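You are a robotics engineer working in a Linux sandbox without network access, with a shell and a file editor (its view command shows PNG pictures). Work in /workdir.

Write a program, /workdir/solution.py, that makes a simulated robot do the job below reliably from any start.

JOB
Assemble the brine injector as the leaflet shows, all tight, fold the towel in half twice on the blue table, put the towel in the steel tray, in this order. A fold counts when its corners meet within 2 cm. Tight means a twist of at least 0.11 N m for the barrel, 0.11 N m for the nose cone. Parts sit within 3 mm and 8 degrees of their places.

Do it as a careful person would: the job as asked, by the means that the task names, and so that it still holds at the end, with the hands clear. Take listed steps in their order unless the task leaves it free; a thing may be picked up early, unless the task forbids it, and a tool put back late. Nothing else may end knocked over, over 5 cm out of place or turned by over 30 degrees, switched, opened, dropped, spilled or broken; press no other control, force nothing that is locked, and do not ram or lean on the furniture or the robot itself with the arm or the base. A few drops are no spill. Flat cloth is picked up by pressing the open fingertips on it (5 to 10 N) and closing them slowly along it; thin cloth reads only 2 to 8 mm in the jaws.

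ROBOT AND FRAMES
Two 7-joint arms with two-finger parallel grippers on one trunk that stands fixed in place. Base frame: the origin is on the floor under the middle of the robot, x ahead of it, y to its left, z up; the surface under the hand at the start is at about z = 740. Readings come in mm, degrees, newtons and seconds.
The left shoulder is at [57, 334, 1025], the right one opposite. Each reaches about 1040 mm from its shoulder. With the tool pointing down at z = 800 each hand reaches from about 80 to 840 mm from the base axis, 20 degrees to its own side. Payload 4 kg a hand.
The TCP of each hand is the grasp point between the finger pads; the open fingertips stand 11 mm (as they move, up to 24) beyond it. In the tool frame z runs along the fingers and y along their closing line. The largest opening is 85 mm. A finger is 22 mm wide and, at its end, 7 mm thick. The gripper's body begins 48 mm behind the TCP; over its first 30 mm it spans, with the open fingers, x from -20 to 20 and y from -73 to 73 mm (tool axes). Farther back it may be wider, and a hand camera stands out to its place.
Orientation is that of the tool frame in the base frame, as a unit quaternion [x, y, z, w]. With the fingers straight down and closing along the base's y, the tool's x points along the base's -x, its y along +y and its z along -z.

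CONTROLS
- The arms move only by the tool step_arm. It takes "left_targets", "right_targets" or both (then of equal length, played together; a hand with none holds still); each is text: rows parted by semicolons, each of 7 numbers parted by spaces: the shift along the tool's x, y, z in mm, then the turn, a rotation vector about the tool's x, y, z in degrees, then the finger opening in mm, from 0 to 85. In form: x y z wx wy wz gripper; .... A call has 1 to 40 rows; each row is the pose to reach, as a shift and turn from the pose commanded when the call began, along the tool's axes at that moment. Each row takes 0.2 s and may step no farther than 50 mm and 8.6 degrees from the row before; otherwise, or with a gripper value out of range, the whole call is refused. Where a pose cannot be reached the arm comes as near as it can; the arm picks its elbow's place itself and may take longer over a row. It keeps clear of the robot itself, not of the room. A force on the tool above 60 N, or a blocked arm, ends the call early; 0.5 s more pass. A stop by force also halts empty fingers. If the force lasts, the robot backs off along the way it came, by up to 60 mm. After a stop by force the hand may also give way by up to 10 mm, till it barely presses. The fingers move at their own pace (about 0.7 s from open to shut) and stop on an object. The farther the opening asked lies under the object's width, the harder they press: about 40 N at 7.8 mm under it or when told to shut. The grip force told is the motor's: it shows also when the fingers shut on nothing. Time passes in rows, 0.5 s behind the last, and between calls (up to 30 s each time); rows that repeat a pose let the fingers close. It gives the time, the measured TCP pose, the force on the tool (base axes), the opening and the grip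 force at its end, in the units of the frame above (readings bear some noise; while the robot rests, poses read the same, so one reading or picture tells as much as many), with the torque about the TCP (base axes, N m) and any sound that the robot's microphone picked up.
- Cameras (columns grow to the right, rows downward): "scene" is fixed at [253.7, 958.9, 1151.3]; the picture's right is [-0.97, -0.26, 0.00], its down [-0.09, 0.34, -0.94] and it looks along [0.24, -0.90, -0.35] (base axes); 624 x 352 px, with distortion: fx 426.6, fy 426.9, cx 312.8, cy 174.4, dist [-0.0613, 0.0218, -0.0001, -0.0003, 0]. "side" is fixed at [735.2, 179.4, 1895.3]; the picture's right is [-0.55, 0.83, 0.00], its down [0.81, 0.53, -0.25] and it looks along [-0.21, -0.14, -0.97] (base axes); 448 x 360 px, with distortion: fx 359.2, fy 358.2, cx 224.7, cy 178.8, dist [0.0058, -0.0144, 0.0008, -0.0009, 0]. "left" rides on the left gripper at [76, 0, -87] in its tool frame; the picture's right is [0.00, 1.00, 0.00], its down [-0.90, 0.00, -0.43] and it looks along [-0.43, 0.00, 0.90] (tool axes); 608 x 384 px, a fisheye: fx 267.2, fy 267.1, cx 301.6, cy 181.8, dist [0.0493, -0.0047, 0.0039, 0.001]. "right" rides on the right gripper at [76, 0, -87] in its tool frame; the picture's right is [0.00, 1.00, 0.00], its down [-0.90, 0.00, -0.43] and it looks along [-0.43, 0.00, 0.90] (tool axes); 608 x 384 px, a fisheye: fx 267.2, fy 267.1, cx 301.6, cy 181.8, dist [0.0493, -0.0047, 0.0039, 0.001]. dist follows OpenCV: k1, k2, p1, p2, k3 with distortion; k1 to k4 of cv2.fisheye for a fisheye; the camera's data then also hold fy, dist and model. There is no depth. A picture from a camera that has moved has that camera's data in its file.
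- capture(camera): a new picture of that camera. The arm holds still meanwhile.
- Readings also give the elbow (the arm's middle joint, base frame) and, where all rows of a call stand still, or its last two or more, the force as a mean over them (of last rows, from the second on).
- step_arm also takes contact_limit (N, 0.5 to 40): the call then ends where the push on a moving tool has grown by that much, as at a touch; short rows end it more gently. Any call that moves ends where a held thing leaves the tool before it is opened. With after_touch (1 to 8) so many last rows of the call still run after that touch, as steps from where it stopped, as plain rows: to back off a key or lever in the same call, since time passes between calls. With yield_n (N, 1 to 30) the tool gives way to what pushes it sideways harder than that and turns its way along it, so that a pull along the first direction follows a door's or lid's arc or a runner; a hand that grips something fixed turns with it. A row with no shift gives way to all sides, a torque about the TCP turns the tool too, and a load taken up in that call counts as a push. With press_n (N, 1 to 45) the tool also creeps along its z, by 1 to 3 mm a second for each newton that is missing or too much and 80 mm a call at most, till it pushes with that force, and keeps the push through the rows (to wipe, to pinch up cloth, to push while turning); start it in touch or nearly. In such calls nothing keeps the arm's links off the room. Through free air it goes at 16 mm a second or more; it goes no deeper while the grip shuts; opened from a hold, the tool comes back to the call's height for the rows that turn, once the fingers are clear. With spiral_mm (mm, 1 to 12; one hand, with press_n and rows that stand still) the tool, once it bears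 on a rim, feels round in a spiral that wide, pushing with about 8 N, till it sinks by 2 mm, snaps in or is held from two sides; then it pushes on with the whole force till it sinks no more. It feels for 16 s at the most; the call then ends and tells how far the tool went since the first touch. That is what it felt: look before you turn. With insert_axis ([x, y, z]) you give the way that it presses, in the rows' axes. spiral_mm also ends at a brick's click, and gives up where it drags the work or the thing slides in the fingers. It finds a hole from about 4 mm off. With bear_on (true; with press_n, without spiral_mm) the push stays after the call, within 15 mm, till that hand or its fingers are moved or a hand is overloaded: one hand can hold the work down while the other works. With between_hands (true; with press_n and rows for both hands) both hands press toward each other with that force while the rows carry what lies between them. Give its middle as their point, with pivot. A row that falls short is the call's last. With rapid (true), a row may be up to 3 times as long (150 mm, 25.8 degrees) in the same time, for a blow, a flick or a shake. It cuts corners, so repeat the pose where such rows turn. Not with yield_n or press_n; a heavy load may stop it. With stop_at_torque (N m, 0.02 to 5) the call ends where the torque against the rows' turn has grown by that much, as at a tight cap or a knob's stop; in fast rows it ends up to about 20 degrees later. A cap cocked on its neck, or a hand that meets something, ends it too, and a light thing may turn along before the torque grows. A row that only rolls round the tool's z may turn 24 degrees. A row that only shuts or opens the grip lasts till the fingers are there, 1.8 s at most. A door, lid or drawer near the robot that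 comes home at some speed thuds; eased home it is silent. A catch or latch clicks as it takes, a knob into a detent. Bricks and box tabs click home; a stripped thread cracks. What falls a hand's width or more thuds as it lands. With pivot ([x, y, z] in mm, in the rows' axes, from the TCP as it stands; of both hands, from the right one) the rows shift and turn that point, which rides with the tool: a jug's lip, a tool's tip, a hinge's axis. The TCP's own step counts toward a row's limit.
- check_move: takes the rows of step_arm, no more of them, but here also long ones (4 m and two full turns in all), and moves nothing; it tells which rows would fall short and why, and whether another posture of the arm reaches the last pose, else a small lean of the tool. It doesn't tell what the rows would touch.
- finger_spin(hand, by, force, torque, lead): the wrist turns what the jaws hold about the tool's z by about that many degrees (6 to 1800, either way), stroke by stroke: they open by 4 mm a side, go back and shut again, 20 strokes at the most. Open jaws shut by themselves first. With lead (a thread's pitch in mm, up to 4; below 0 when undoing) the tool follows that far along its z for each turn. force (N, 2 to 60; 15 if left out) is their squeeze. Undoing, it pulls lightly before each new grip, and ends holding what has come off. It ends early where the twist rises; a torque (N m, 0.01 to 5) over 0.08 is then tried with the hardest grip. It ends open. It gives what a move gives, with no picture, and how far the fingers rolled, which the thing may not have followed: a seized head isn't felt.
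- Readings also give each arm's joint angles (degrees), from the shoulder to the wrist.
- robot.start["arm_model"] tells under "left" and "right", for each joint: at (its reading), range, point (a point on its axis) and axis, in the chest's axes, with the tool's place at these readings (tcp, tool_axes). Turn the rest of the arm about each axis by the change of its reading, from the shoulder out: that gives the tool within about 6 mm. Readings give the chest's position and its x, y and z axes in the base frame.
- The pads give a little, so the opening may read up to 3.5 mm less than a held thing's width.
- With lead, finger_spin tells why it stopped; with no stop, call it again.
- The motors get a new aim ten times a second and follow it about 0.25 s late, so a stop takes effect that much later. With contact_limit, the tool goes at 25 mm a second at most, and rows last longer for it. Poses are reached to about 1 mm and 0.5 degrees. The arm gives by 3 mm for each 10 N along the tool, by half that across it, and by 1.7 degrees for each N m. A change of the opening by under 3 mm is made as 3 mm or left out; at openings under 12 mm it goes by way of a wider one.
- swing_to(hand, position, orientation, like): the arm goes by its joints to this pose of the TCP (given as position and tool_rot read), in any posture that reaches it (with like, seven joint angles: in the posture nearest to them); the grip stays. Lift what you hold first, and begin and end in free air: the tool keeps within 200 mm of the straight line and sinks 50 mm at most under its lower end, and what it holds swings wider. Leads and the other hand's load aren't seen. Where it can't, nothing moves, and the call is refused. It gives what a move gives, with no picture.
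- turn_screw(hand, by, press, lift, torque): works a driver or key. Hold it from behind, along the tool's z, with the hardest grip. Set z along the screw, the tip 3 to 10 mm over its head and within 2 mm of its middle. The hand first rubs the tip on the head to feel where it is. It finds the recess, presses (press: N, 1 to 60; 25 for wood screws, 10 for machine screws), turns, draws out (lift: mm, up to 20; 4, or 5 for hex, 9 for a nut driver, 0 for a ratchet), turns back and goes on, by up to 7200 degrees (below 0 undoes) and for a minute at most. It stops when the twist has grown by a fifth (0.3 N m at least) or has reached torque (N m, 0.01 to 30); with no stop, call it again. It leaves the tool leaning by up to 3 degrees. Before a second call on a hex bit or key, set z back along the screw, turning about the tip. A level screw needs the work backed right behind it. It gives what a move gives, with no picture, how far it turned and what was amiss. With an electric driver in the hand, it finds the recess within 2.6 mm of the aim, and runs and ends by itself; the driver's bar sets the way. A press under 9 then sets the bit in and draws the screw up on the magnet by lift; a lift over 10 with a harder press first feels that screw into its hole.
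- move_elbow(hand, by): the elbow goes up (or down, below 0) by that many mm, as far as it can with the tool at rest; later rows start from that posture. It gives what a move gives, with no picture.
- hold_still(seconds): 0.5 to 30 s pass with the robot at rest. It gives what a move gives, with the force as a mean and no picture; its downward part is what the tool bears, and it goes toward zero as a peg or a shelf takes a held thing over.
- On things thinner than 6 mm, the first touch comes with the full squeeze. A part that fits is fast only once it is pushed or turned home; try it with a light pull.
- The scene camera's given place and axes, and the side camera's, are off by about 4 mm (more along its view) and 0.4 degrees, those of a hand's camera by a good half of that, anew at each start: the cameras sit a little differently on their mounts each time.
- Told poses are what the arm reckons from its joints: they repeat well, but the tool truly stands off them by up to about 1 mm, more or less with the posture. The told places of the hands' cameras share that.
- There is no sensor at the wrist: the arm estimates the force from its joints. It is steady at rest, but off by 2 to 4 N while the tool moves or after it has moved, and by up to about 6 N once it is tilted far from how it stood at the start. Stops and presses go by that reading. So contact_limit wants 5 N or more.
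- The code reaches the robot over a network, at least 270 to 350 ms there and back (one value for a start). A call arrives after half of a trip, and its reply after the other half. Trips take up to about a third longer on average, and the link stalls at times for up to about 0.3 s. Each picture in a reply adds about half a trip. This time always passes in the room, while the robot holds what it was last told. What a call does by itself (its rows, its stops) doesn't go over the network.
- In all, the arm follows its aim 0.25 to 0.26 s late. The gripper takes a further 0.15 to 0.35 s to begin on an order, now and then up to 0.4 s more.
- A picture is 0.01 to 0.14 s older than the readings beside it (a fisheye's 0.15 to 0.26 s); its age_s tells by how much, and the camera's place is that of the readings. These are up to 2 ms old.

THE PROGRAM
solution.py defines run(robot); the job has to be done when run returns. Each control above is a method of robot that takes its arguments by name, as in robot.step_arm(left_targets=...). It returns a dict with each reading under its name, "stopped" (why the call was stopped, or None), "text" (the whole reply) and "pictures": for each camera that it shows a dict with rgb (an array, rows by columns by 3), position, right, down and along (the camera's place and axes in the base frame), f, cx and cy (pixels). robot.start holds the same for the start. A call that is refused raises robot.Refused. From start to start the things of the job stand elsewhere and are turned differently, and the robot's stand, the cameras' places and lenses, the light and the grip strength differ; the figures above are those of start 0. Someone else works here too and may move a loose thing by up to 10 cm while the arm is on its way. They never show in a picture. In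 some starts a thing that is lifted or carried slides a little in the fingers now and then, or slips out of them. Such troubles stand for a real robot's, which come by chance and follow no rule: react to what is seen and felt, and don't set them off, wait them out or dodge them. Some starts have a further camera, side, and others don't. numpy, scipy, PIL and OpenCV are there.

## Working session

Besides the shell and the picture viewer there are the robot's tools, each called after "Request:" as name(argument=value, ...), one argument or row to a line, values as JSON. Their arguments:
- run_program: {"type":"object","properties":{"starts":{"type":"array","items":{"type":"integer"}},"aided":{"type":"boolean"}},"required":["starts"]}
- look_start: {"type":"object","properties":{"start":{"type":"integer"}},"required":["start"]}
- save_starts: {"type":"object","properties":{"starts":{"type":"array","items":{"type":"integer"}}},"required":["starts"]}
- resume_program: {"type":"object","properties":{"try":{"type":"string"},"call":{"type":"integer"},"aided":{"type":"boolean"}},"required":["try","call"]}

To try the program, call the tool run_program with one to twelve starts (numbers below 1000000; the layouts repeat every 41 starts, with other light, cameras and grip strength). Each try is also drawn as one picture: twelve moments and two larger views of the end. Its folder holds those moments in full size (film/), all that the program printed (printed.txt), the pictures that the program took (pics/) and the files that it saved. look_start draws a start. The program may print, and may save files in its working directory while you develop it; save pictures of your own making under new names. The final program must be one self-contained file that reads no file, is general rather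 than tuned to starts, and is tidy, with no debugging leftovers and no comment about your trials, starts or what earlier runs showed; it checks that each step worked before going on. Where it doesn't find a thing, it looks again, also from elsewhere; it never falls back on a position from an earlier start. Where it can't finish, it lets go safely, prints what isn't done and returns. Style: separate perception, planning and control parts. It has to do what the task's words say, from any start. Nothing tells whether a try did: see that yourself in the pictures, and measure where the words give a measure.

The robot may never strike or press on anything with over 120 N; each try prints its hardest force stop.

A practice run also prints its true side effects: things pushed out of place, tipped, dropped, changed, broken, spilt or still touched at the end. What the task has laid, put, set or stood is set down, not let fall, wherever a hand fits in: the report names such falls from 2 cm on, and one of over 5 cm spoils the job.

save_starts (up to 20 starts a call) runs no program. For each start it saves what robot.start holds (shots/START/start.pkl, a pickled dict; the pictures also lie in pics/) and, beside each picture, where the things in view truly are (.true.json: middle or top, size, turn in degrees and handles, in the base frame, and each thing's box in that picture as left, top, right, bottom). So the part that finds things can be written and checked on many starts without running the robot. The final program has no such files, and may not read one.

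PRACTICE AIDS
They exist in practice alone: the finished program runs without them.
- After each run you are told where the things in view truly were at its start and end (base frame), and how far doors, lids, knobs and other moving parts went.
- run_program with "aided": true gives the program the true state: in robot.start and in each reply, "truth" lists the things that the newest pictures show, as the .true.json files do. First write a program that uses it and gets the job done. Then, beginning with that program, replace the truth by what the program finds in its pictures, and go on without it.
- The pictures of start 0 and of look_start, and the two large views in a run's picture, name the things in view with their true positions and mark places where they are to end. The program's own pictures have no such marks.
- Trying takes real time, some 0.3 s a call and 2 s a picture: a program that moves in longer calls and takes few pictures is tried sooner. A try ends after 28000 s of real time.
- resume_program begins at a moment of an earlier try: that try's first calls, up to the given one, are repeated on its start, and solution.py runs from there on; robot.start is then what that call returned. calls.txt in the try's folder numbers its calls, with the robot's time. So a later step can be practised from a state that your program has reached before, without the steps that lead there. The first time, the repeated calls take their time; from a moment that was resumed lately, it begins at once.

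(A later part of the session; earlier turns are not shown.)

Request:
run_program(
  starts=[2,5,7,12,16,19,4,8,11,22,31,28],
  aided=true,
)

```text
start 2: the program ran to its end; ended at 234 s after 91 calls; force stops 0; side effects: none; picture: runs/014_start2/film.png
truly, at the start (base frame, mm): plunger middle [650.0, 300.0, 809.0], turned -96.0 degrees; dose collar middle [528.0, 257.0, 757.0], turned 54.0 degrees; return spring middle [806.0, 366.0, 754.0], turned 94.0 degrees; winged cap middle [379.0, 475.0, 747.0], turned 78.0 degrees; piston middle [396.0, 198.0, 749.0], turned -34.0 degrees; barrel middle [596.0, 417.0, 757.0], turned 133.0 degrees; nose cone middle [408.0, 297.0, 766.0], turned 35.0 degrees; needle middle [582.0, 273.0, 781.0], turned -96.0 degrees; needle guard middle [571.0, 189.0, 759.0], turned 9.0 degrees; wide nozzle middle [498.0, 387.0, 751.0], turned 119.0 degrees; towel middle [525.0, -96.0, 760.0], its own corners [[520.0, -44.0, 742.0], [625.0, -146.0, 743.0], [541.0, -140.0, 795.0], [400.0, -54.0, 743.0]], 27% lying open; blue table top [680.0, -75.0, 740.0], turned -90.0 degrees; tray top [520.0, -422.0, 744.0], turned -103.0 degrees; drying board middle [526.0, 312.0, 755.0], turned -96.0 degrees; leaflet middle [785.0, -38.0, 873.0], turned -105.0 degrees
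truly, at the end (base frame, mm): plunger middle [650.0, 300.0, 809.0], turned -96.0 degrees; dose collar middle [528.0, 257.0, 757.0], turned 54.0 degrees; return spring middle [806.0, 366.0, 754.0], turned 94.0 degrees; winged cap middle [379.0, 475.0, 747.0], turned 78.0 degrees; piston middle [396.0, 198.0, 749.0], turned -34.0 degrees; barrel middle [596.0, 417.0, 757.0], turned 133.0 degrees; nose cone middle [408.0, 297.0, 766.0], turned 35.0 degrees; needle middle [582.0, 273.0, 781.0], turned -96.0 degrees; needle guard middle [571.0, 189.0, 759.0], turned 9.0 degrees; wide nozzle middle [498.0, 387.0, 751.0], turned 119.0 degrees; towel middle [532.0, -426.0, 755.0], its own corners [[460.0, -498.0, 747.0], [449.0, -466.0, 757.0], [448.0, -490.0, 749.0], [450.0, -488.0, 755.0]], 21% lying open; blue table top [680.0, -75.0, 740.0], turned -90.0 degrees; tray top [520.0, -422.0, 744.0], turned -103.0 degrees; steel tray middle [520.0, -422.0, 752.0], turned -103.0 degrees; leaflet middle [800.0, -36.0, 873.0], turned -101.0 degrees; drying board middle [526.0, 312.0, 755.0], turned -96.0 degrees

start 5: the program ran to its end; ended at 563 s after 173 calls; force stops 0; side effects: in towel is still touched; picture: runs/014_start5/film.png
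truly, at the start (base frame, mm): plunger middle [565.0, 270.0, 809.0], turned -90.0 degrees; dose collar middle [349.0, 239.0, 757.0], turned 46.0 degrees; return spring middle [453.0, 401.0, 754.0], turned -169.0 degrees; winged cap middle [387.0, -23.0, 747.0], turned -133.0 degrees; piston middle [345.0, 432.0, 749.0], turned -40.0 degrees; barrel middle [252.0, 370.0, 756.0], turned 109.0 degrees; nose cone middle [380.0, 137.0, 756.0], turned 85.0 degrees; needle middle [500.0, 237.0, 781.0], turned -90.0 degrees; needle guard middle [377.0, 84.0, 747.0], turned 58.0 degrees; wide nozzle middle [423.0, 400.0, 747.0], turned 10.0 degrees; towel middle [469.0, -171.0, 759.0], its own corners [[486.0, -116.0, 743.0], [555.0, -183.0, 756.0], [480.0, -217.0, 796.0], [361.0, -81.0, 743.0]], 30% lying open; blue table top [580.0, -125.0, 740.0], turned -90.0 degrees; tray top [546.0, -422.0, 744.0], turned -111.0 degrees; drying board middle [440.0, 270.0, 755.0], turned -90.0 degrees; leaflet middle [725.0, 62.0, 873.0], turned -87.0 degrees; steel tray middle [546.0, -422.0, 752.0], turned -111.0 degrees
truly, at the end (base frame, mm): plunger middle [565.0, 270.0, 809.0], turned -90.0 degrees; dose collar middle [349.0, 239.0, 757.0], turned 46.0 degrees; return spring middle [453.0, 401.0, 754.0], turned -169.0 degrees; winged cap middle [400.0, -38.0, 747.0], turned -162.0 degrees; piston middle [345.0, 432.0, 749.0], turned -40.0 degrees; barrel middle [252.0, 370.0, 756.0], turned 109.0 degrees; nose cone middle [382.0, 141.0, 756.0], turned 84.0 degrees; needle middle [500.0, 237.0, 781.0], turned -90.0 degrees; needle guard middle [502.0, -6.0, 747.0], turned 157.0 degrees; wide nozzle middle [423.0, 400.0, 747.0], turned 10.0 degrees; towel middle [355.0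, 43.0, 754.0], its own corners [[379.0, -4.0, 763.0], [392.0, -64.0, 770.0], [272.0, -27.0, 753.0], [395.0, 27.0, 790.0]], 28% lying open; blue table top [580.0, -125.0, 740.0], turned -90.0 degrees; tray top [541.0, -504.0, 744.0], turned -94.0 degrees; drying board middle [440.0, 270.0, 755.0], turned -90.0 degrees; leaflet middle [725.0, 62.0, 873.0], turned -87.0 degrees
At the towel: the hands can't get at the towel
time up

start 7: the program ran to its end; ended at 561 s after 195 calls; force stops 0; side effects: in towel is still touched; picture: runs/014_start7/film.png
truly, at the start (base frame, mm): plunger middle [762.0, 447.0, 809.0], turned -80.0 degrees; dose collar middle [620.0, 544.0, 747.0], turned -168.0 degrees; return spring middle [539.0, 464.0, 764.0], turned -61.0 degrees; winged cap middle [544.0, 224.0, 747.0], turned 17.0 degrees; piston middle [443.0, 242.0, 749.0], turned 37.0 degrees; barrel middle [399.0, 459.0, 756.0], turned 81.0 degrees; nose cone middle [589.0, 372.0, 766.0], turned -24.0 degrees; needle middle [704.0, 404.0, 781.0], turned -80.0 degrees; needle guard middle [521.0, 412.0, 757.0], turned 84.0 degrees; wide nozzle middle [811.0, 431.0, 747.0], turned -112.0 degrees; towel middle [587.0, 17.0, 759.0], its own corners [[602.0, 77.0, 743.0], [671.0, -45.0, 751.0], [540.0, -7.0, 806.0], [481.0, 109.0, 744.0]], 31% lying open; blue table top [730.0, 25.0, 740.0], turned -90.0 degrees; tray top [563.0, -287.0, 744.0], turned -115.0 degrees; drying board middle [639.0, 426.0, 755.0], turned -80.0 degrees
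truly, at the end (base frame, mm): plunger middle [762.0, 447.0, 809.0], turned -80.0 degrees; dose collar middle [620.0, 544.0, 747.0], turned -168.0 degrees; return spring middle [539.0, 464.0, 764.0], turned -61.0 degrees; winged cap middle [544.0, 224.0, 747.0], turned 17.0 degrees; piston middle [443.0, 242.0, 749.0], turned 37.0 degrees; barrel middle [399.0, 459.0, 756.0], turned 81.0 degrees; nose cone middle [589.0, 372.0, 766.0], turned -24.0 degrees; needle middle [704.0, 404.0, 781.0], turned -80.0 degrees; needle guard middle [521.0, 412.0, 757.0], turned 84.0 degrees; wide nozzle middle [811.0, 431.0, 747.0], turned -112.0 degrees; towel middle [678.0, 8.0, 753.0], its own corners [[675.0, 156.0, 741.0], [696.0, -108.0, 741.0], [588.0, -146.0, 741.0], [650.0, 142.0, 742.0]], 31% lying open; blue table top [730.0, 25.0, 740.0], turned -90.0 degrees; tray top [563.0, -287.0, 744.0], turned -115.0 degrees; leaflet middle [878.0, 49.0, 873.0], turned -101.0 degrees; steel tray middle [563.0, -287.0, 752.0], turned -115.0 degrees; drying board middle [639.0, 426.0, 755.0], turned -80.0 degrees
time up

start 12: the program ran to its end; ended at 570 s after 186 calls; force stops 0; side effects: none; picture: runs/014_start12/film.png
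truly, at the start (base frame, mm): plunger middle [520.0, 321.0, 809.0], turned -84.0 degrees; dose collar middle [264.0, 434.0, 747.0], turned 6.0 degrees; return spring middle [383.0, 32.0, 754.0], turned -42.0 degrees; winged cap middle [489.0, 469.0, 747.0], turned 14.0 degrees; piston middle [271.0, 114.0, 749.0], turned 86.0 degrees; barrel middle [407.0, 450.0, 756.0], turned -113.0 degrees; nose cone middle [306.0, 292.0, 766.0], turned 43.0 degrees; needle middle [458.0, 282.0, 781.0], turned -84.0 degrees; needle guard middle [465.0, 170.0, 759.0], turned -9.0 degrees; wide nozzle middle [575.0, 295.0, 747.0], turned 4.0 degrees; towel middle [354.0, -110.0, 759.0], its own corners [[349.0, -50.0, 747.0], [441.0, -103.0, 783.0], [328.0, -131.0, 786.0], [245.0, -59.0, 744.0]], 25% lying open; blue table top [530.0, -75.0, 740.0], turned -90.0 degrees; tray top [490.0, -496.0, 744.0], turned -88.0 degrees; drying board middle [395.0, 309.0, 755.0], turned -84.0 degrees; leaflet middle [727.0, -86.0, 873.0], turned -84.0 degrees
truly, at the end (base frame, mm): plunger middle [520.0, 321.0, 809.0], turned -84.0 degrees; dose collar middle [264.0, 434.0, 747.0], turned 6.0 degrees; return spring middle [378.0, 12.0, 746.0], turned -16.0 degrees; winged cap middle [489.0, 469.0, 747.0], turned 14.0 degrees; piston middle [271.0, 114.0, 749.0], turned 86.0 degrees; barrel middle [407.0, 450.0, 756.0], turned -113.0 degrees; nose cone middle [306.0, 292.0, 766.0], turned 43.0 degrees; needle middle [458.0, 282.0, 781.0], turned -84.0 degrees; needle guard middle [465.0, 170.0, 759.0], turned -9.0 degrees; wide nozzle middle [575.0, 295.0, 747.0], turned 4.0 degrees; towel middle [450.0, -205.0, 745.0], its own corners [[297.0, -154.0, 741.0], [326.0, -117.0, 741.0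], [601.0, -109.0, 741.0], [585.0, -151.0, 741.0]], 51% lying open; blue table top [530.0, -75.0, 740.0], turned -90.0 degrees; tray top [490.0, -496.0, 744.0], turned -88.0 degrees; leaflet middle [727.0, -86.0, 873.0], turned -84.0 degrees; steel tray middle [490.0, -496.0, 752.0], turned -88.0 degrees
time up

start 16: the program ran to its end; ended at 570 s after 194 calls; force stops 0; side effects: in towel is still touched; picture: runs/014_start16/film.png
truly, at the start (base frame, mm): plunger middle [615.0, 420.0, 809.0], turned -90.0 degrees; dose collar middle [369.0, 350.0, 752.0], turned 72.0 degrees; return spring middle [541.0, 339.0, 746.0], turned 180.0 degrees; winged cap middle [439.0, 185.0, 747.0], turned -67.0 degrees; piston middle [689.0, 379.0, 749.0], turned 116.0 degrees; barrel middle [432.0, 538.0, 756.0], turned 46.0 degrees; nose cone middle [440.0, 289.0, 756.0], turned 91.0 degrees; needle middle [550.0, 387.0, 781.0], turned -90.0 degrees; needle guard middle [486.0, 348.0, 747.0], turned 7.0 degrees; wide nozzle middle [354.0, 491.0, 747.0], turned -177.0 degrees; towel middle [489.0, -43.0, 758.0], its own corners [[483.0, 4.0, 741.0], [581.0, -114.0, 741.0], [476.0, -88.0, 794.0], [389.0, 56.0, 743.0]], 34% lying open; blue table top [630.0, 25.0, 740.0], turned -90.0 degrees; tray top [459.0, -318.0, 744.0], turned -88.0 degrees; drying board middle [490.0, 420.0, 755.0], turned -90.0 degrees; leaflet middle [734.0, 82.0, 873.0], turned -94.0 degrees
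truly, at the end (base frame, mm): plunger middle [615.0, 420.0, 809.0], turned -90.0 degrees; dose collar middle [369.0, 350.0, 752.0], turned 72.0 degrees; return spring middle [541.0, 339.0, 746.0], turned 180.0 degrees; winged cap middle [444.0, 205.0, 747.0], turned -108.0 degrees; piston middle [689.0, 379.0, 749.0], turned 116.0 degrees; barrel middle [432.0, 538.0, 756.0], turned 46.0 degrees; nose cone middle [440.0, 289.0, 756.0], turned 91.0 degrees; needle middle [550.0, 387.0, 781.0], turned -90.0 degrees; needle guard middle [486.0, 348.0, 747.0], turned 7.0 degrees; wide nozzle middle [354.0, 491.0, 747.0], turned -177.0 degrees; towel middle [485.0, -8.0, 743.0], its own corners [[553.0, -159.0, 741.0], [326.0, -151.0, 741.0], [336.0, 110.0, 741.0], [563.0, 125.0, 750.0]], 75% lying open; blue table top [630.0, 25.0, 740.0], turned -90.0 degrees; tray top [462.0, -331.0, 744.0], turned -86.0 degrees; leaflet middle [758.0, 82.0, 873.0], turned -92.0 degrees; drying board middle [490.0, 420.0, 755.0], turned -90.0 degrees
time up

start 19: the program ran to its end; ended at 332 s after 128 calls; force stops 0; side effects: in towel on the floor; picture: runs/014_start19/film.png
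truly, at the start (base frame, mm): plunger middle [649.0, 428.0, 809.0], turned -96.0 degrees; dose collar middle [409.0, 447.0, 757.0], turned -174.0 degrees; return spring middle [542.0, 574.0, 754.0], turned 37.0 degrees; winged cap middle [410.0, 142.0, 747.0], turned 58.0 degrees; piston middle [464.0, 335.0, 749.0], turned -51.0 degrees; barrel middle [531.0, 243.0, 756.0], turned -81.0 degrees; nose cone middle [518.0, 330.0, 756.0], turned 180.0 degrees; needle middle [581.0, 402.0, 781.0], turned -96.0 degrees; needle guard middle [368.0, 425.0, 757.0], turned -133.0 degrees; wide nozzle middle [385.0, 542.0, 747.0], turned -127.0 degrees; towel middle [556.0, 18.0, 760.0], its own corners [[577.0, 79.0, 746.0], [647.0, -11.0, 751.0], [537.0, -7.0, 787.0], [482.0, 125.0, 745.0]], 26% lying open; blue table top [680.0, 25.0, 740.0], turned -90.0 degrees; tray top [564.0, -243.0, 744.0], turned -87.0 degrees; drying board middle [525.0, 442.0, 755.0], turned -96.0 degrees
truly, at the end (base frame, mm): plunger middle [649.0, 428.0, 809.0], turned -96.0 degrees; dose collar middle [409.0, 447.0, 757.0], turned -174.0 degrees; return spring middle [542.0, 574.0, 754.0], turned 37.0 degrees; winged cap middle [410.0, 142.0, 747.0], turned 58.0 degrees; piston middle [464.0, 335.0, 749.0], turned -51.0 degrees; barrel middle [531.0, 243.0, 756.0], turned -81.0 degrees; nose cone middle [518.0, 330.0, 756.0], turned 180.0 degrees; needle middle [581.0, 402.0, 781.0], turned -96.0 degrees; needle guard middle [368.0, 425.0, 757.0], turned -133.0 degrees; wide nozzle middle [385.0, 542.0, 747.0], turned -127.0 degrees; towel middle [277.0, 52.0, 28.0], its own corners [[122.0, 163.0, 49.0], [414.0, 86.0, 18.0], [355.0, 75.0, 29.0], [282.0, 54.0, 1.0]], 29% lying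 open; blue table top [680.0, 25.0, 740.0], turned -90.0 degrees; tray top [564.0, -243.0, 744.0], turned -87.0 degrees; drying board middle [525.0, 442.0, 755.0], turned -96.0 degrees; steel tray middle [564.0, -243.0, 752.0], turned -87.0 degrees; leaflet middle [879.0, 143.0, 873.0], turned -85.0 degrees
FAIL <run_path>.Failure: the towel is not to be found

start 4: the program ran to its end; ended at 313 s after 109 calls; force stops 0; side effects: none; picture: runs/014_start4/film.png
truly, at the start (base frame, mm): plunger middle [615.0, 370.0, 809.0], turned -90.0 degrees; dose collar middle [492.0, 300.0, 752.0], turned 175.0 degrees; return spring middle [423.0, 238.0, 754.0], turned 75.0 degrees; winged cap middle [454.0, 124.0, 747.0], turned 122.0 degrees; piston middle [400.0, 349.0, 759.0], turned -112.0 degrees; barrel middle [530.0, 243.0, 768.0], turned -32.0 degrees; nose cone middle [410.0, 488.0, 756.0], turned -117.0 degrees; needle middle [550.0, 337.0, 781.0], turned -90.0 degrees; needle guard middle [314.0, 298.0, 747.0], turned 128.0 degrees; wide nozzle middle [318.0, 382.0, 747.0], turned -105.0 degrees; towel middle [514.0, -7.0, 761.0], its own corners [[512.0, 36.0, 741.0], [616.0, 1.0, 762.0], [521.0, -47.0, 799.0], [409.0, 49.0, 743.0]], 25% lying open; blue table top [630.0, -25.0, 740.0], turned -90.0 degrees; tray top [455.0, -397.0, 744.0], turned -104.0 degrees; drying board middle [490.0, 370.0, 755.0], turned -90.0 degrees; leaflet middle [735.0, 50.0, 873.0], turned -101.0 degrees
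truly, at the end (base frame, mm): plunger middle [615.0, 370.0, 809.0], turned -90.0 degrees; dose collar middle [492.0, 300.0, 752.0], turned 175.0 degrees; return spring middle [423.0, 238.0, 754.0], turned 75.0 degrees; winged cap middle [413.0, 127.0, 747.0], turned 117.0 degrees; piston middle [400.0, 349.0, 759.0], turned -112.0 degrees; barrel middle [530.0, 243.0, 768.0], turned -32.0 degrees; nose cone middle [410.0, 488.0, 756.0], turned -117.0 degrees; needle middle [550.0, 337.0, 781.0], turned -90.0 degrees; needle guard middle [314.0, 298.0, 747.0], turned 128.0 degrees; wide nozzle middle [318.0, 382.0, 747.0], turned -105.0 degrees; towel middle [433.0, -387.0, 753.0], its own corners [[357.0, -453.0, 755.0], [349.0, -456.0, 749.0], [360.0, -461.0, 754.0], [354.0, -441.0, 758.0]], 23% lying open; blue table top [630.0, -25.0, 740.0], turned -90.0 degrees; tray top [455.0, -397.0, 744.0], turned -104.0 degrees; steel tray middle [455.0, -397.0, 752.0], turned -104.0 degrees; leaflet middle [749.0, 53.0, 873.0], turned -98.0 degrees

start 8: the program ran to its end; ended at 286 s after 106 calls; force stops 0; side effects: none; picture: runs/014_start8/film.png
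truly, at the start (base frame, mm): plunger middle [768.0, 378.0, 809.0], turned -89.0 degrees; dose collar middle [598.0, 420.0, 757.0], turned 145.0 degrees; return spring middle [584.0, 534.0, 754.0], turned 67.0 degrees; winged cap middle [493.0, 103.0, 747.0], turned 10.0 degrees; piston middle [524.0, 274.0, 749.0], turned 5.0 degrees; barrel middle [459.0, 334.0, 762.0], turned -178.0 degrees; nose cone middle [458.0, 244.0, 756.0], turned -122.0 degrees; needle middle [704.0, 343.0, 781.0], turned -89.0 degrees; needle guard middle [451.0, 496.0, 747.0], turned 21.0 degrees; wide nozzle middle [803.0, 469.0, 747.0], turned -94.0 degrees; towel middle [558.0, -32.0, 759.0], its own corners [[569.0, 23.0, 743.0], [652.0, -44.0, 751.0], [554.0, -81.0, 794.0], [443.0, 40.0, 743.0]], 30% lying open; blue table top [680.0, -25.0, 740.0], turned -90.0 degrees; tray top [512.0, -407.0, 744.0], turned -73.0 degrees; drying board middle [643.0, 375.0, 755.0], turned -89.0 degrees
truly, at the end (base frame, mm): plunger middle [768.0, 378.0, 809.0], turned -89.0 degrees; dose collar middle [598.0, 420.0, 757.0], turned 145.0 degrees; return spring middle [584.0, 534.0, 754.0], turned 67.0 degrees; winged cap middle [493.0, 103.0, 747.0], turned 10.0 degrees; piston middle [524.0, 274.0, 749.0], turned 5.0 degrees; barrel middle [459.0, 334.0, 762.0], turned -178.0 degrees; nose cone middle [458.0, 244.0, 756.0], turned -122.0 degrees; needle middle [704.0, 343.0, 781.0], turned -89.0 degrees; needle guard middle [451.0, 496.0, 747.0], turned 21.0 degrees; wide nozzle middle [803.0, 469.0, 747.0], turned -94.0 degrees; towel middle [514.0, -400.0, 753.0], its own corners [[541.0, -320.0, 765.0], [558.0, -327.0, 758.0], [576.0, -302.0, 746.0], [565.0, -295.0, 747.0]], 26%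 lying open; blue table top [680.0, -25.0, 740.0], turned -90.0 degrees; tray top [512.0, -407.0, 744.0], turned -73.0 degrees; steel tray middle [512.0, -407.0, 752.0], turned -73.0 degrees

start 11: the program ran to its end; ended at 563 s after 177 calls; force stops 0; side effects: in towel is still touched; picture: runs/014_start11/film.png
truly, at the start (base frame, mm): plunger middle [665.0, 270.0, 809.0], turned -90.0 degrees; dose collar middle [708.0, 343.0, 747.0], turned -51.0 degrees; return spring middle [447.0, 165.0, 754.0], turned -161.0 degrees; winged cap middle [496.0, 14.0, 747.0], turned 177.0 degrees; piston middle [584.0, 344.0, 754.0], turned -34.0 degrees; barrel middle [741.0, 238.0, 756.0], turned -168.0 degrees; nose cone middle [537.0, 132.0, 761.0], turned -111.0 degrees; needle middle [600.0, 237.0, 781.0], turned -90.0 degrees; needle guard middle [501.0, 277.0, 757.0], turned 117.0 degrees; wide nozzle middle [375.0, 346.0, 747.0], turned 169.0 degrees; towel middle [508.0, -136.0, 759.0], its own corners [[536.0, -92.0, 743.0], [585.0, -193.0, 754.0], [491.0, -153.0, 790.0], [437.0, -18.0, 746.0]], 26% lying open; blue table top [680.0, -125.0, 740.0], turned -90.0 degrees; tray top [559.0, -457.0, 744.0], turned -74.0 degrees; drying board middle [540.0, 270.0, 755.0], turned -90.0 degrees; steel tray middle [559.0, -457.0, 752.0], turned -74.0 degrees; leaflet middle [873.0, -140.0, 873.0], turned -86.0 degrees
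truly, at the end (base frame, mm): plunger middle [665.0, 270.0, 809.0], turned -90.0 degrees; dose collar middle [708.0, 343.0, 747.0], turned -51.0 degrees; return spring middle [447.0, 165.0, 754.0], turned -161.0 degrees; winged cap middle [485.0, 13.0, 747.0], turned 176.0 degrees; piston middle [584.0, 344.0, 754.0], turned -34.0 degrees; barrel middle [741.0, 238.0, 756.0], turned -168.0 degrees; nose cone middle [537.0, 132.0, 761.0], turned -111.0 degrees; needle middle [600.0, 237.0, 781.0], turned -90.0 degrees; needle guard middle [501.0, 277.0, 757.0], turned 117.0 degrees; wide nozzle middle [375.0, 346.0, 747.0], turned 169.0 degrees; towel middle [295.0, -143.0, 983.0], its own corners [[278.0, -321.0, 928.0], [278.0, 33.0, 930.0], [280.0, 36.0, 925.0], [296.0, -307.0, 922.0]], 12% lying open; blue table top [680.0, -125.0, 740.0], turned -90.0 degrees; tray top [560.0, -458.0, 744.0], turned -74.0 degrees; steel tray middle [560.0, -458.0, 752.0], turned -74.0 degrees
time up

start 22: the program ran to its end; ended at 265 s after 95 calls; force stops 0; side effects: none; picture: runs/014_start22/film.png
truly, at the start (base frame, mm): plunger middle [715.0, 320.0, 809.0], turned -90.0 degrees; dose collar middle [464.0, 424.0, 747.0], turned -110.0 degrees; return spring middle [395.0, 281.0, 754.0], turned -19.0 degrees; winged cap middle [789.0, 470.0, 747.0], turned -94.0 degrees; piston middle [460.0, 347.0, 759.0], turned 88.0 degrees; barrel middle [429.0, 212.0, 756.0], turned -19.0 degrees; nose cone middle [596.0, 152.0, 763.0], turned -87.0 degrees; needle middle [650.0, 287.0, 781.0], turned -90.0 degrees; needle guard middle [545.0, 412.0, 747.0], turned -53.0 degrees; wide nozzle middle [779.0, 288.0, 747.0], turned -153.0 degrees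; towel middle [564.0, -115.0, 759.0], its own corners [[568.0, -46.0, 748.0], [674.0, -169.0, 741.0], [567.0, -161.0, 801.0], [441.0, -77.0, 743.0]], 29% lying open; blue table top [730.0, -75.0, 740.0], turned -90.0 degrees; tray top [676.0, -450.0, 744.0], turned -105.0 degrees; drying board middle [590.0, 320.0, 755.0], turned -90.0 degrees; steel tray middle [676.0, -450.0, 752.0], turned -105.0 degrees; leaflet middle [838.0, 31.0, 873.0], turned -91.0 degrees
truly, at the end (base frame, mm): plunger middle [715.0, 320.0, 809.0], turned -90.0 degrees; dose collar middle [464.0, 424.0, 747.0], turned -110.0 degrees; return spring middle [395.0, 281.0, 754.0], turned -19.0 degrees; winged cap middle [789.0, 470.0, 747.0], turned -94.0 degrees; piston middle [460.0, 347.0, 759.0], turned 88.0 degrees; barrel middle [429.0, 212.0, 756.0], turned -19.0 degrees; nose cone middle [596.0, 152.0, 763.0], turned -87.0 degrees; needle middle [650.0, 287.0, 781.0], turned -90.0 degrees; needle guard middle [545.0, 412.0, 747.0], turned -53.0 degrees; wide nozzle middle [779.0, 288.0, 747.0], turned -153.0 degrees; towel middle [692.0, -454.0, 753.0], its own corners [[628.0, -539.0, 749.0], [611.0, -521.0, 745.0], [611.0, -523.0, 747.0], [619.0, -525.0, 749.0]], 22% lying open; blue table top [730.0, -75.0, 740.0], turned -90.0 degrees; tray top [676.0, -450.0, 744.0], turned -105.0 degrees; steel tray middle [676.0, -450.0, 752.0], turned -105.0 degrees; leaflet middle [838.0, 31.0, 873.0], turned -91.0 degrees

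start 31: the program ran to its end; ended at 1133 s after 422 calls; force stops 0; side effects: none; picture: runs/014_start31/film.png
truly, at the start (base frame, mm): plunger middle [665.0, 370.0, 809.0], turned -90.0 degrees; dose collar middle [673.0, 297.0, 750.0], turned -25.0 degrees; return spring middle [518.0, 171.0, 754.0], turned -72.0 degrees; winged cap middle [421.0, 137.0, 747.0], turned 81.0 degrees; piston middle [347.0, 382.0, 749.0], turned -145.0 degrees; barrel middle [747.0, 370.0, 756.0], turned -98.0 degrees; nose cone middle [555.0, 521.0, 756.0], turned 109.0 degrees; needle middle [600.0, 337.0, 781.0], turned -90.0 degrees; needle guard middle [413.0, 283.0, 747.0], turned -133.0 degrees; wide nozzle middle [556.0, 304.0, 752.0], turned -79.0 degrees; towel middle [479.0, -34.0, 760.0], its own corners [[491.0, 0.0, 741.0], [563.0, -95.0, 751.0], [442.0, -60.0, 802.0], [401.0, 51.0, 741.0]], 28% lying open; blue table top [680.0, -25.0, 740.0], turned -90.0 degrees; tray top [546.0, -387.0, 744.0], turned -107.0 degrees; drying board middle [540.0, 370.0, 755.0], turned -90.0 degrees; leaflet middle [786.0, 2.0, 873.0], turned -102.0 degrees; steel tray middle [546.0, -387.0, 752.0], turned -107.0 degrees
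truly, at the end (base frame, mm): plunger middle [630.0, 219.0, 811.0], turned -90.0 degrees; dose collar middle [631.0, 220.0, 775.0], turned 115.0 degrees; return spring middle [630.0, 220.0, 796.0], turned 22.0 degrees; winged cap middle [630.0, 219.0, 817.0], turned -90.0 degrees; piston middle [630.0, 219.0, 868.0], turned -159.0 degrees; barrel middle [630.0, 219.0, 856.0], turned -164.0 degrees; nose cone middle [630.0, 219.0, 900.0], turned 140.0 degrees; needle middle [630.0, 219.0, 938.0], turned -177.0 degrees; needle guard middle [630.0, 219.0, 950.0], turned -119.0 degrees; wide nozzle middle [519.0, 230.0, 760.0], turned 138.0 degrees; towel middle [479.0, -34.0, 760.0], its own corners [[491.0, 0.0, 741.0], [563.0, -95.0, 751.0], [442.0, -60.0, 802.0], [401.0, 51.0, 741.0]], 28% lying open; blue table top [680.0, -25.0, 740.0], turned -90.0 degrees; tray top [546.0, -387.0, 744.0], turned -107.0 degrees; leaflet middle [786.0, 2.0, 873.0], turned -102.0 degrees; drying board middle [540.0, 367.0, 755.0], turned -90.0 degrees; steel tray middle [546.0, -387.0, 752.0], turned -107.0 degrees
At the dose collar: the hand got no hold of the dose collar
At the dose collar: the hand got no hold of the dose collar
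At the dose collar: the hand got no hold of the dose collar
At the needle guard: the needle guard does not go on
At the wide nozzle: the left hand lost what it held
At the wide nozzle: the left hand lost what it held
time up

start 28: the program ran to its end; ended at 1094 s after 439 calls; force stops 0; side effects: none; picture: runs/014_start28/film.png
truly, at the start (base frame, mm): plunger middle [715.0, 470.0, 809.0], turned -90.0 degrees; dose collar middle [566.0, 417.0, 757.0], turned -59.0 degrees; return spring middle [622.0, 348.0, 766.0], turned 128.0 degrees; winged cap middle [890.0, 378.0, 747.0], turned -100.0 degrees; piston middle [649.0, 217.0, 749.0], turned 123.0 degrees; barrel middle [435.0, 313.0, 756.0], turned 75.0 degrees; nose cone middle [434.0, 405.0, 761.0], turned -84.0 degrees; needle middle [650.0, 437.0, 781.0], turned -90.0 degrees; needle guard middle [543.0, 264.0, 747.0], turned -100.0 degrees; wide nozzle middle [697.0, 557.0, 747.0], turned -88.0 degrees; towel middle [601.0, -41.0, 760.0], its own corners [[610.0, 25.0, 744.0], [701.0, -47.0, 749.0], [596.0, -97.0, 788.0], [494.0, 43.0, 742.0]], 31% lying open; blue table top [730.0, 75.0, 740.0], turned -90.0 degrees; tray top [582.0, -321.0, 744.0], turned -116.0 degrees; drying board middle [590.0, 470.0, 755.0], turned -90.0 degrees
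truly, at the end (base frame, mm): plunger middle [680.0, 320.0, 811.0], turned 90.0 degrees; dose collar middle [680.0, 321.0, 775.0], turned -75.0 degrees; return spring middle [622.0, 348.0, 766.0], turned 128.0 degrees; winged cap middle [890.0, 378.0, 747.0], turned -100.0 degrees; piston middle [649.0, 217.0, 749.0], turned 123.0 degrees; barrel middle [435.0, 313.0, 756.0], turned 75.0 degrees; nose cone middle [434.0, 405.0, 761.0], turned -84.0 degrees; needle middle [650.0, 437.0, 781.0], turned -90.0 degrees; needle guard middle [543.0, 264.0, 747.0], turned -100.0 degrees; wide nozzle middle [697.0, 557.0, 747.0], turned -88.0 degrees; towel middle [596.0, -41.0, 754.0], its own corners [[607.0, 30.0, 744.0], [698.0, -44.0, 749.0], [612.0, -196.0, 741.0], [456.0, 31.0, 743.0]], 38% lying open; blue table top [730.0, 75.0, 740.0], turned -90.0 degrees; tray top [582.0, -321.0, 744.0], turned -116.0 degrees; steel tray middle [582.0, -321.0, 752.0], turned -116.0 degrees
At the return spring: no hand can get at the return spring
At the return spring: no hand can get at the return spring
At the return spring: no hand can get at the return spring
At the return spring: no hand can get at the return spring
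At the return spring: no hand can get at the return spring
At the return spring: no hand can get at the return spring
At the return spring: the return spring does not stay in its place
At the return spring: the hand got no hold of the return spring
At the return spring: the hand got no hold of the return spring
At the return spring: no hand can get at the return spring
At the return spring: the hand got no hold of the return spring
At the return spring: the hand got no hold of the return spring
At the return spring: the hand got no hold of the return spring
At the return spring: the hand got no hold of the return spring
FAIL <run_path>.Failure: the return spring could not be fitted
```

```bash
cd /workdir; cat tools/tl.sh; tools/tl.sh 014 2 4 8 22
```

```text
#!/bin/bash
# tl.sh RUN START... : one line for each handling of the towel
R=$1; shift
for s in "$@"; do echo "== $s"; python - "$R" "$s" <<'PY'
import sys,re
out=''
for l in open(f'/workdir/runs/{sys.argv[1]}_start{sys.argv[2]}/log.txt'):
    l=l.strip()
    if l.startswith('LOOK'):
        print(out); m=re.match(r'LOOK t=(\d+) folds (\d) area (\S+) rect (.*?) weaves \[(.*?)\] own.*open (\S+) top (\S+) gaps (\[.*?\])',l)
        out='t%s f%s a%s r%s %s o%s g%s'%(m[1],m[2],m[3],m[4],re.sub(r'[\[\] ]','',m[5].split('), (')[0]),m[6],m[8].replace(' ','') if m[2]!='0' else '') if m else l[:100]
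    elif l.startswith('PLAN'): out+=' | '+re.sub(r"\[\('.*",'',re.sub(r'PLAN \S+ optcost|fold \[\] ','',l)).replace('  ',' ')+'/'.join(x[0]+p for x,p in re.findall(r"\('(\w+)'.*?\], (\d+)\)",l))
    elif l.startswith('DRAW'): a=l.split(' ',3); out+=' '+a[2][0]+a[3].replace(' ','')
    elif l.startswith('TAUT'): out+=' taut'+l.split()[2]
    elif l.startswith(('PRINT','VARIANT','FAIL')): out+=' ## '+l[:80]
print(out)
PY
done
== 2
 ## VARIANT (18, None, 0.5, 0, 0.35)
t26 f0 a0.30 r215 174 0.64 (1,1,1,0.0,0.2,0.0,0.0) o0.27 g |  26.8 span -176 drop 309 lean 0 front 74 way 0 r14/l0 T[2.9,2.3] T[2.9,2.3] taut319 T[2.9,2.3] T[2.9,2.3]
t76 f0 a0.41 r277 184 0.46 (16,6,4,0.2,0.0,0.7,0.0) o0.4 g |  32.2 span -208 drop 309 lean 0 front 48 way 0 r0/l0 T[4.0,2.0] T[4.0,2.0] taut208 T[3.6,2.0] T[4.0,2.0]
t120 f0 a0.77 r295 289 0.81 (37,6,7,1.0,0.0,0.7,0.7) o0.79 g |  6.6 fold [290. 175.] span 253 drop 159 lean 0 front 4 way 0 r0/l0 T[2.3,2.3] T[2.3,2.3] T[2.3,2.3]
t152 f1 a0.53 r302 182 1.00 (21,3,7,1.0,0.0,0.4,0.4) o0.49 g[13,87,231,241,282,289] |  0.0 fold [175. 145.] span 138 drop 110 lean 0 front -91 way -90 l14/r0 T[4.0,4.0] T[4.0,4.0] T[4.0,4.0]
t194 f2 a0.28 r185 154 1.00 (9,3,3,0.5,0.0,0.4,0.4) o0.26 g[8,16,16,35,42,44] |  1.3 span 0 drop 69 lean 0 front -89 way -13 r0 T[10.0] T[9.6] T[9.6]
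t233 f2 a0.18 r176 118 0.84 (3,3,1,0.0,0.0,0.0,0.0) o0.21 g[6,14,16,22,25,35]
== 4
 ## VARIANT (18, None, 0.0, 0, 0.35)
t33 f0 a0.26 r167 146 0.49 (1,1,1,0.2,0.0,0.0,0.0) o0.25 g |  34.3 span 0 drop 403 lean 30 front -49 way -60 r0 T[1.9] T[1.9] T[1.9]
t70 f0 a0.45 r315 146 0.50 (7,4,4,0.1,0.0,0.1,0.1 o0.44 g |  39.1 span 0 drop 403 lean 0 front -65 way -90 l0 T[2.3] T[2.3] T[2.3]
t110 f0 a0.54 r304 189 0.58 (3,2,2,0.0,0.0,0.0,0.0 o0.52 g |  32.7 span -105 drop 309 lean 30 front 49 way 0 r26/l0 T[1.9,2.7] T[1.9,2.7] taut212 T[1.5,2.7] T[1.5,2.7]
t180 f0 a0.87 r309 296 0.86 (47,7,7,0.6,0.1,0.9,0.8) o0.92 g |  -2.1 fold [290. 175.] span 253 drop 159 lean 0 front -5 way 0 r0/l0 T[2.3,2.3] T[2.3,2.3] T[2.3,2.3]
t214 f1 a0.54 r299 182 0.83 (19,3,7,1.0,0.0,0.4,0.0) o0.5 g[10,16,278,279,290,291] |  0.3 fold [175. 145.] span 138 drop 110 lean 0 front -88 way -90 l14/r0 T[6.1,4.9] T[6.1,4.9] T[6.1,4.9]
t264 f2 a0.28 r188 155 1.00 (9,3,3,0.5,0.0,0.4,0.4) o0.26 g[8,8,10,19,24,26] |  1.3 span 0 drop 70 lean 0 front -90 way -13 r0 T[4.9] T[4.9] T[4.9]
t312 f2 a0.22 r183 144 0.88 (3,3,1,0.0,0.0,0.0,0.0) o0.23 g[8,10,12,13,18,21]
== 8
 ## VARIANT (15, None, None, 35, 0.35)
t31 f0 a0.32 r200 181 0.76 (2,1,2,0.0,0.0,0.2,0.0) o0.3 g |  30.5 span 0 drop 403 lean 30 front -41 way -60 r14 T[2.5] T[2.5] T[2.5]
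t67 f0 a0.47 r338 149 0.61 (8,4,4,0.1,0.0,0.1,0.0 o0.45 g |  29.9 span -314 drop 309 lean 0 front 37 way 0 r0/l0 T[5.6,2.5] T[5.6,2.5] taut316 T[5.6,2.5] T[5.6,2.5]
t113 f0 a0.54 r192 166 0.37 (19,5,5,0.8,0.0,0.3,0.0) o0.52 g |  20.9 span -197 drop 309 lean 0 front -48 way 0 r0/l0 T[2.0,2.0] T[1.7,1.7] taut216 T[1.1,1.7] T[1.1,1.7]
t172 f0 a0.93 r329 296 0.95 (45,7,7,1.0,0.0,0.6,0.8) o0.89 g |  0.4 fold [290. 175.] span 259 drop 159 lean 0 front 2 way 0 r0/l0 T[2.5,2.5] T[2.5,2.5] T[2.5,2.5]
t206 f1 a0.53 r301 182 1.00 (21,3,7,1.0,0.0,0.4,0.2) o0.5 g[5,18,290,291,294,295] |  0.0 fold [175. 145.] span 144 drop 110 lean 0 front -90 way -90 l14/r0 T[8.4,7.6] T[8.4,7.6] T[8.4,7.3]
t246 f2 a0.29 r187 159 1.00 (9,3,3,0.5,0.0,0.4,0.0) o0.27 g[12,12,14,14,18,20] |  1.2 span 0 drop 74 lean 0 front -89 way -163 r26 T[5.9] T[5.6] T[5.6]
t286 f2 a0.24 r180 149 0.92 (6,3,2,0.0,0.0,0.0,0.0) o0.26 g[13,19,33,34,39,43]
== 22
 ## VARIANT (18, None, 0.5, 0, 0.25)
t31 f0 a0.31 r209 176 0.66 (1,1,1,0.1,0.0,0.0,0.0) o0.29 g |  22.8 span -180 drop 309 lean 0 front 73 way 0 r0/l0 T[2.2,1.9] T[2.2,2.2] taut319 T[2.2,2.2] T[2.2,2.2]
t77 f0 a0.46 r197 186 0.23 (17,6,4,0.6,0.0,0.3,0.0) o0.44 g |  27.1 span -203 drop 309 lean 0 front 48 way 0 r0/l0 T[4.1,1.9] T[4.1,1.9] taut248 T[3.0,1.9] T[3.0,1.9]
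t137 f0 a0.84 r295 293 1.00 (38,7,7,1.0,0.2,0.9,0.7) o0.8 g |  3.7 fold [290. 175.] span 253 drop 159 lean 0 front 2 way 0 r0/l0 T[2.2,2.2] T[2.2,2.2] T[2.2,2.2]
t171 f1 a0.53 r300 181 1.00 (21,3,7,1.0,0.0,0.4,0.4) o0.5 g[4,8,294,295,295,296] |  0.1 fold [175. 145.] span 138 drop 110 lean 0 front -91 way -90 l14/r0 T[4.4,5.9] T[4.4,5.9] T[4.4,4.1]
t225 f2 a0.28 r188 156 1.00 (9,3,3,0.5,0.0,0.4,0.4) o0.27 g[2,5,7,12,17,19] |  1.2 span 0 drop 71 lean 0 front -89 way -15 r0 T[6.7] T[6.3] T[6.3]
t265 f2 a0.21 r187 134 0.87 (7,3,3,0.0,0.0,0.0,0.0) o0.22 g[2,8,9,16,23,25]
```

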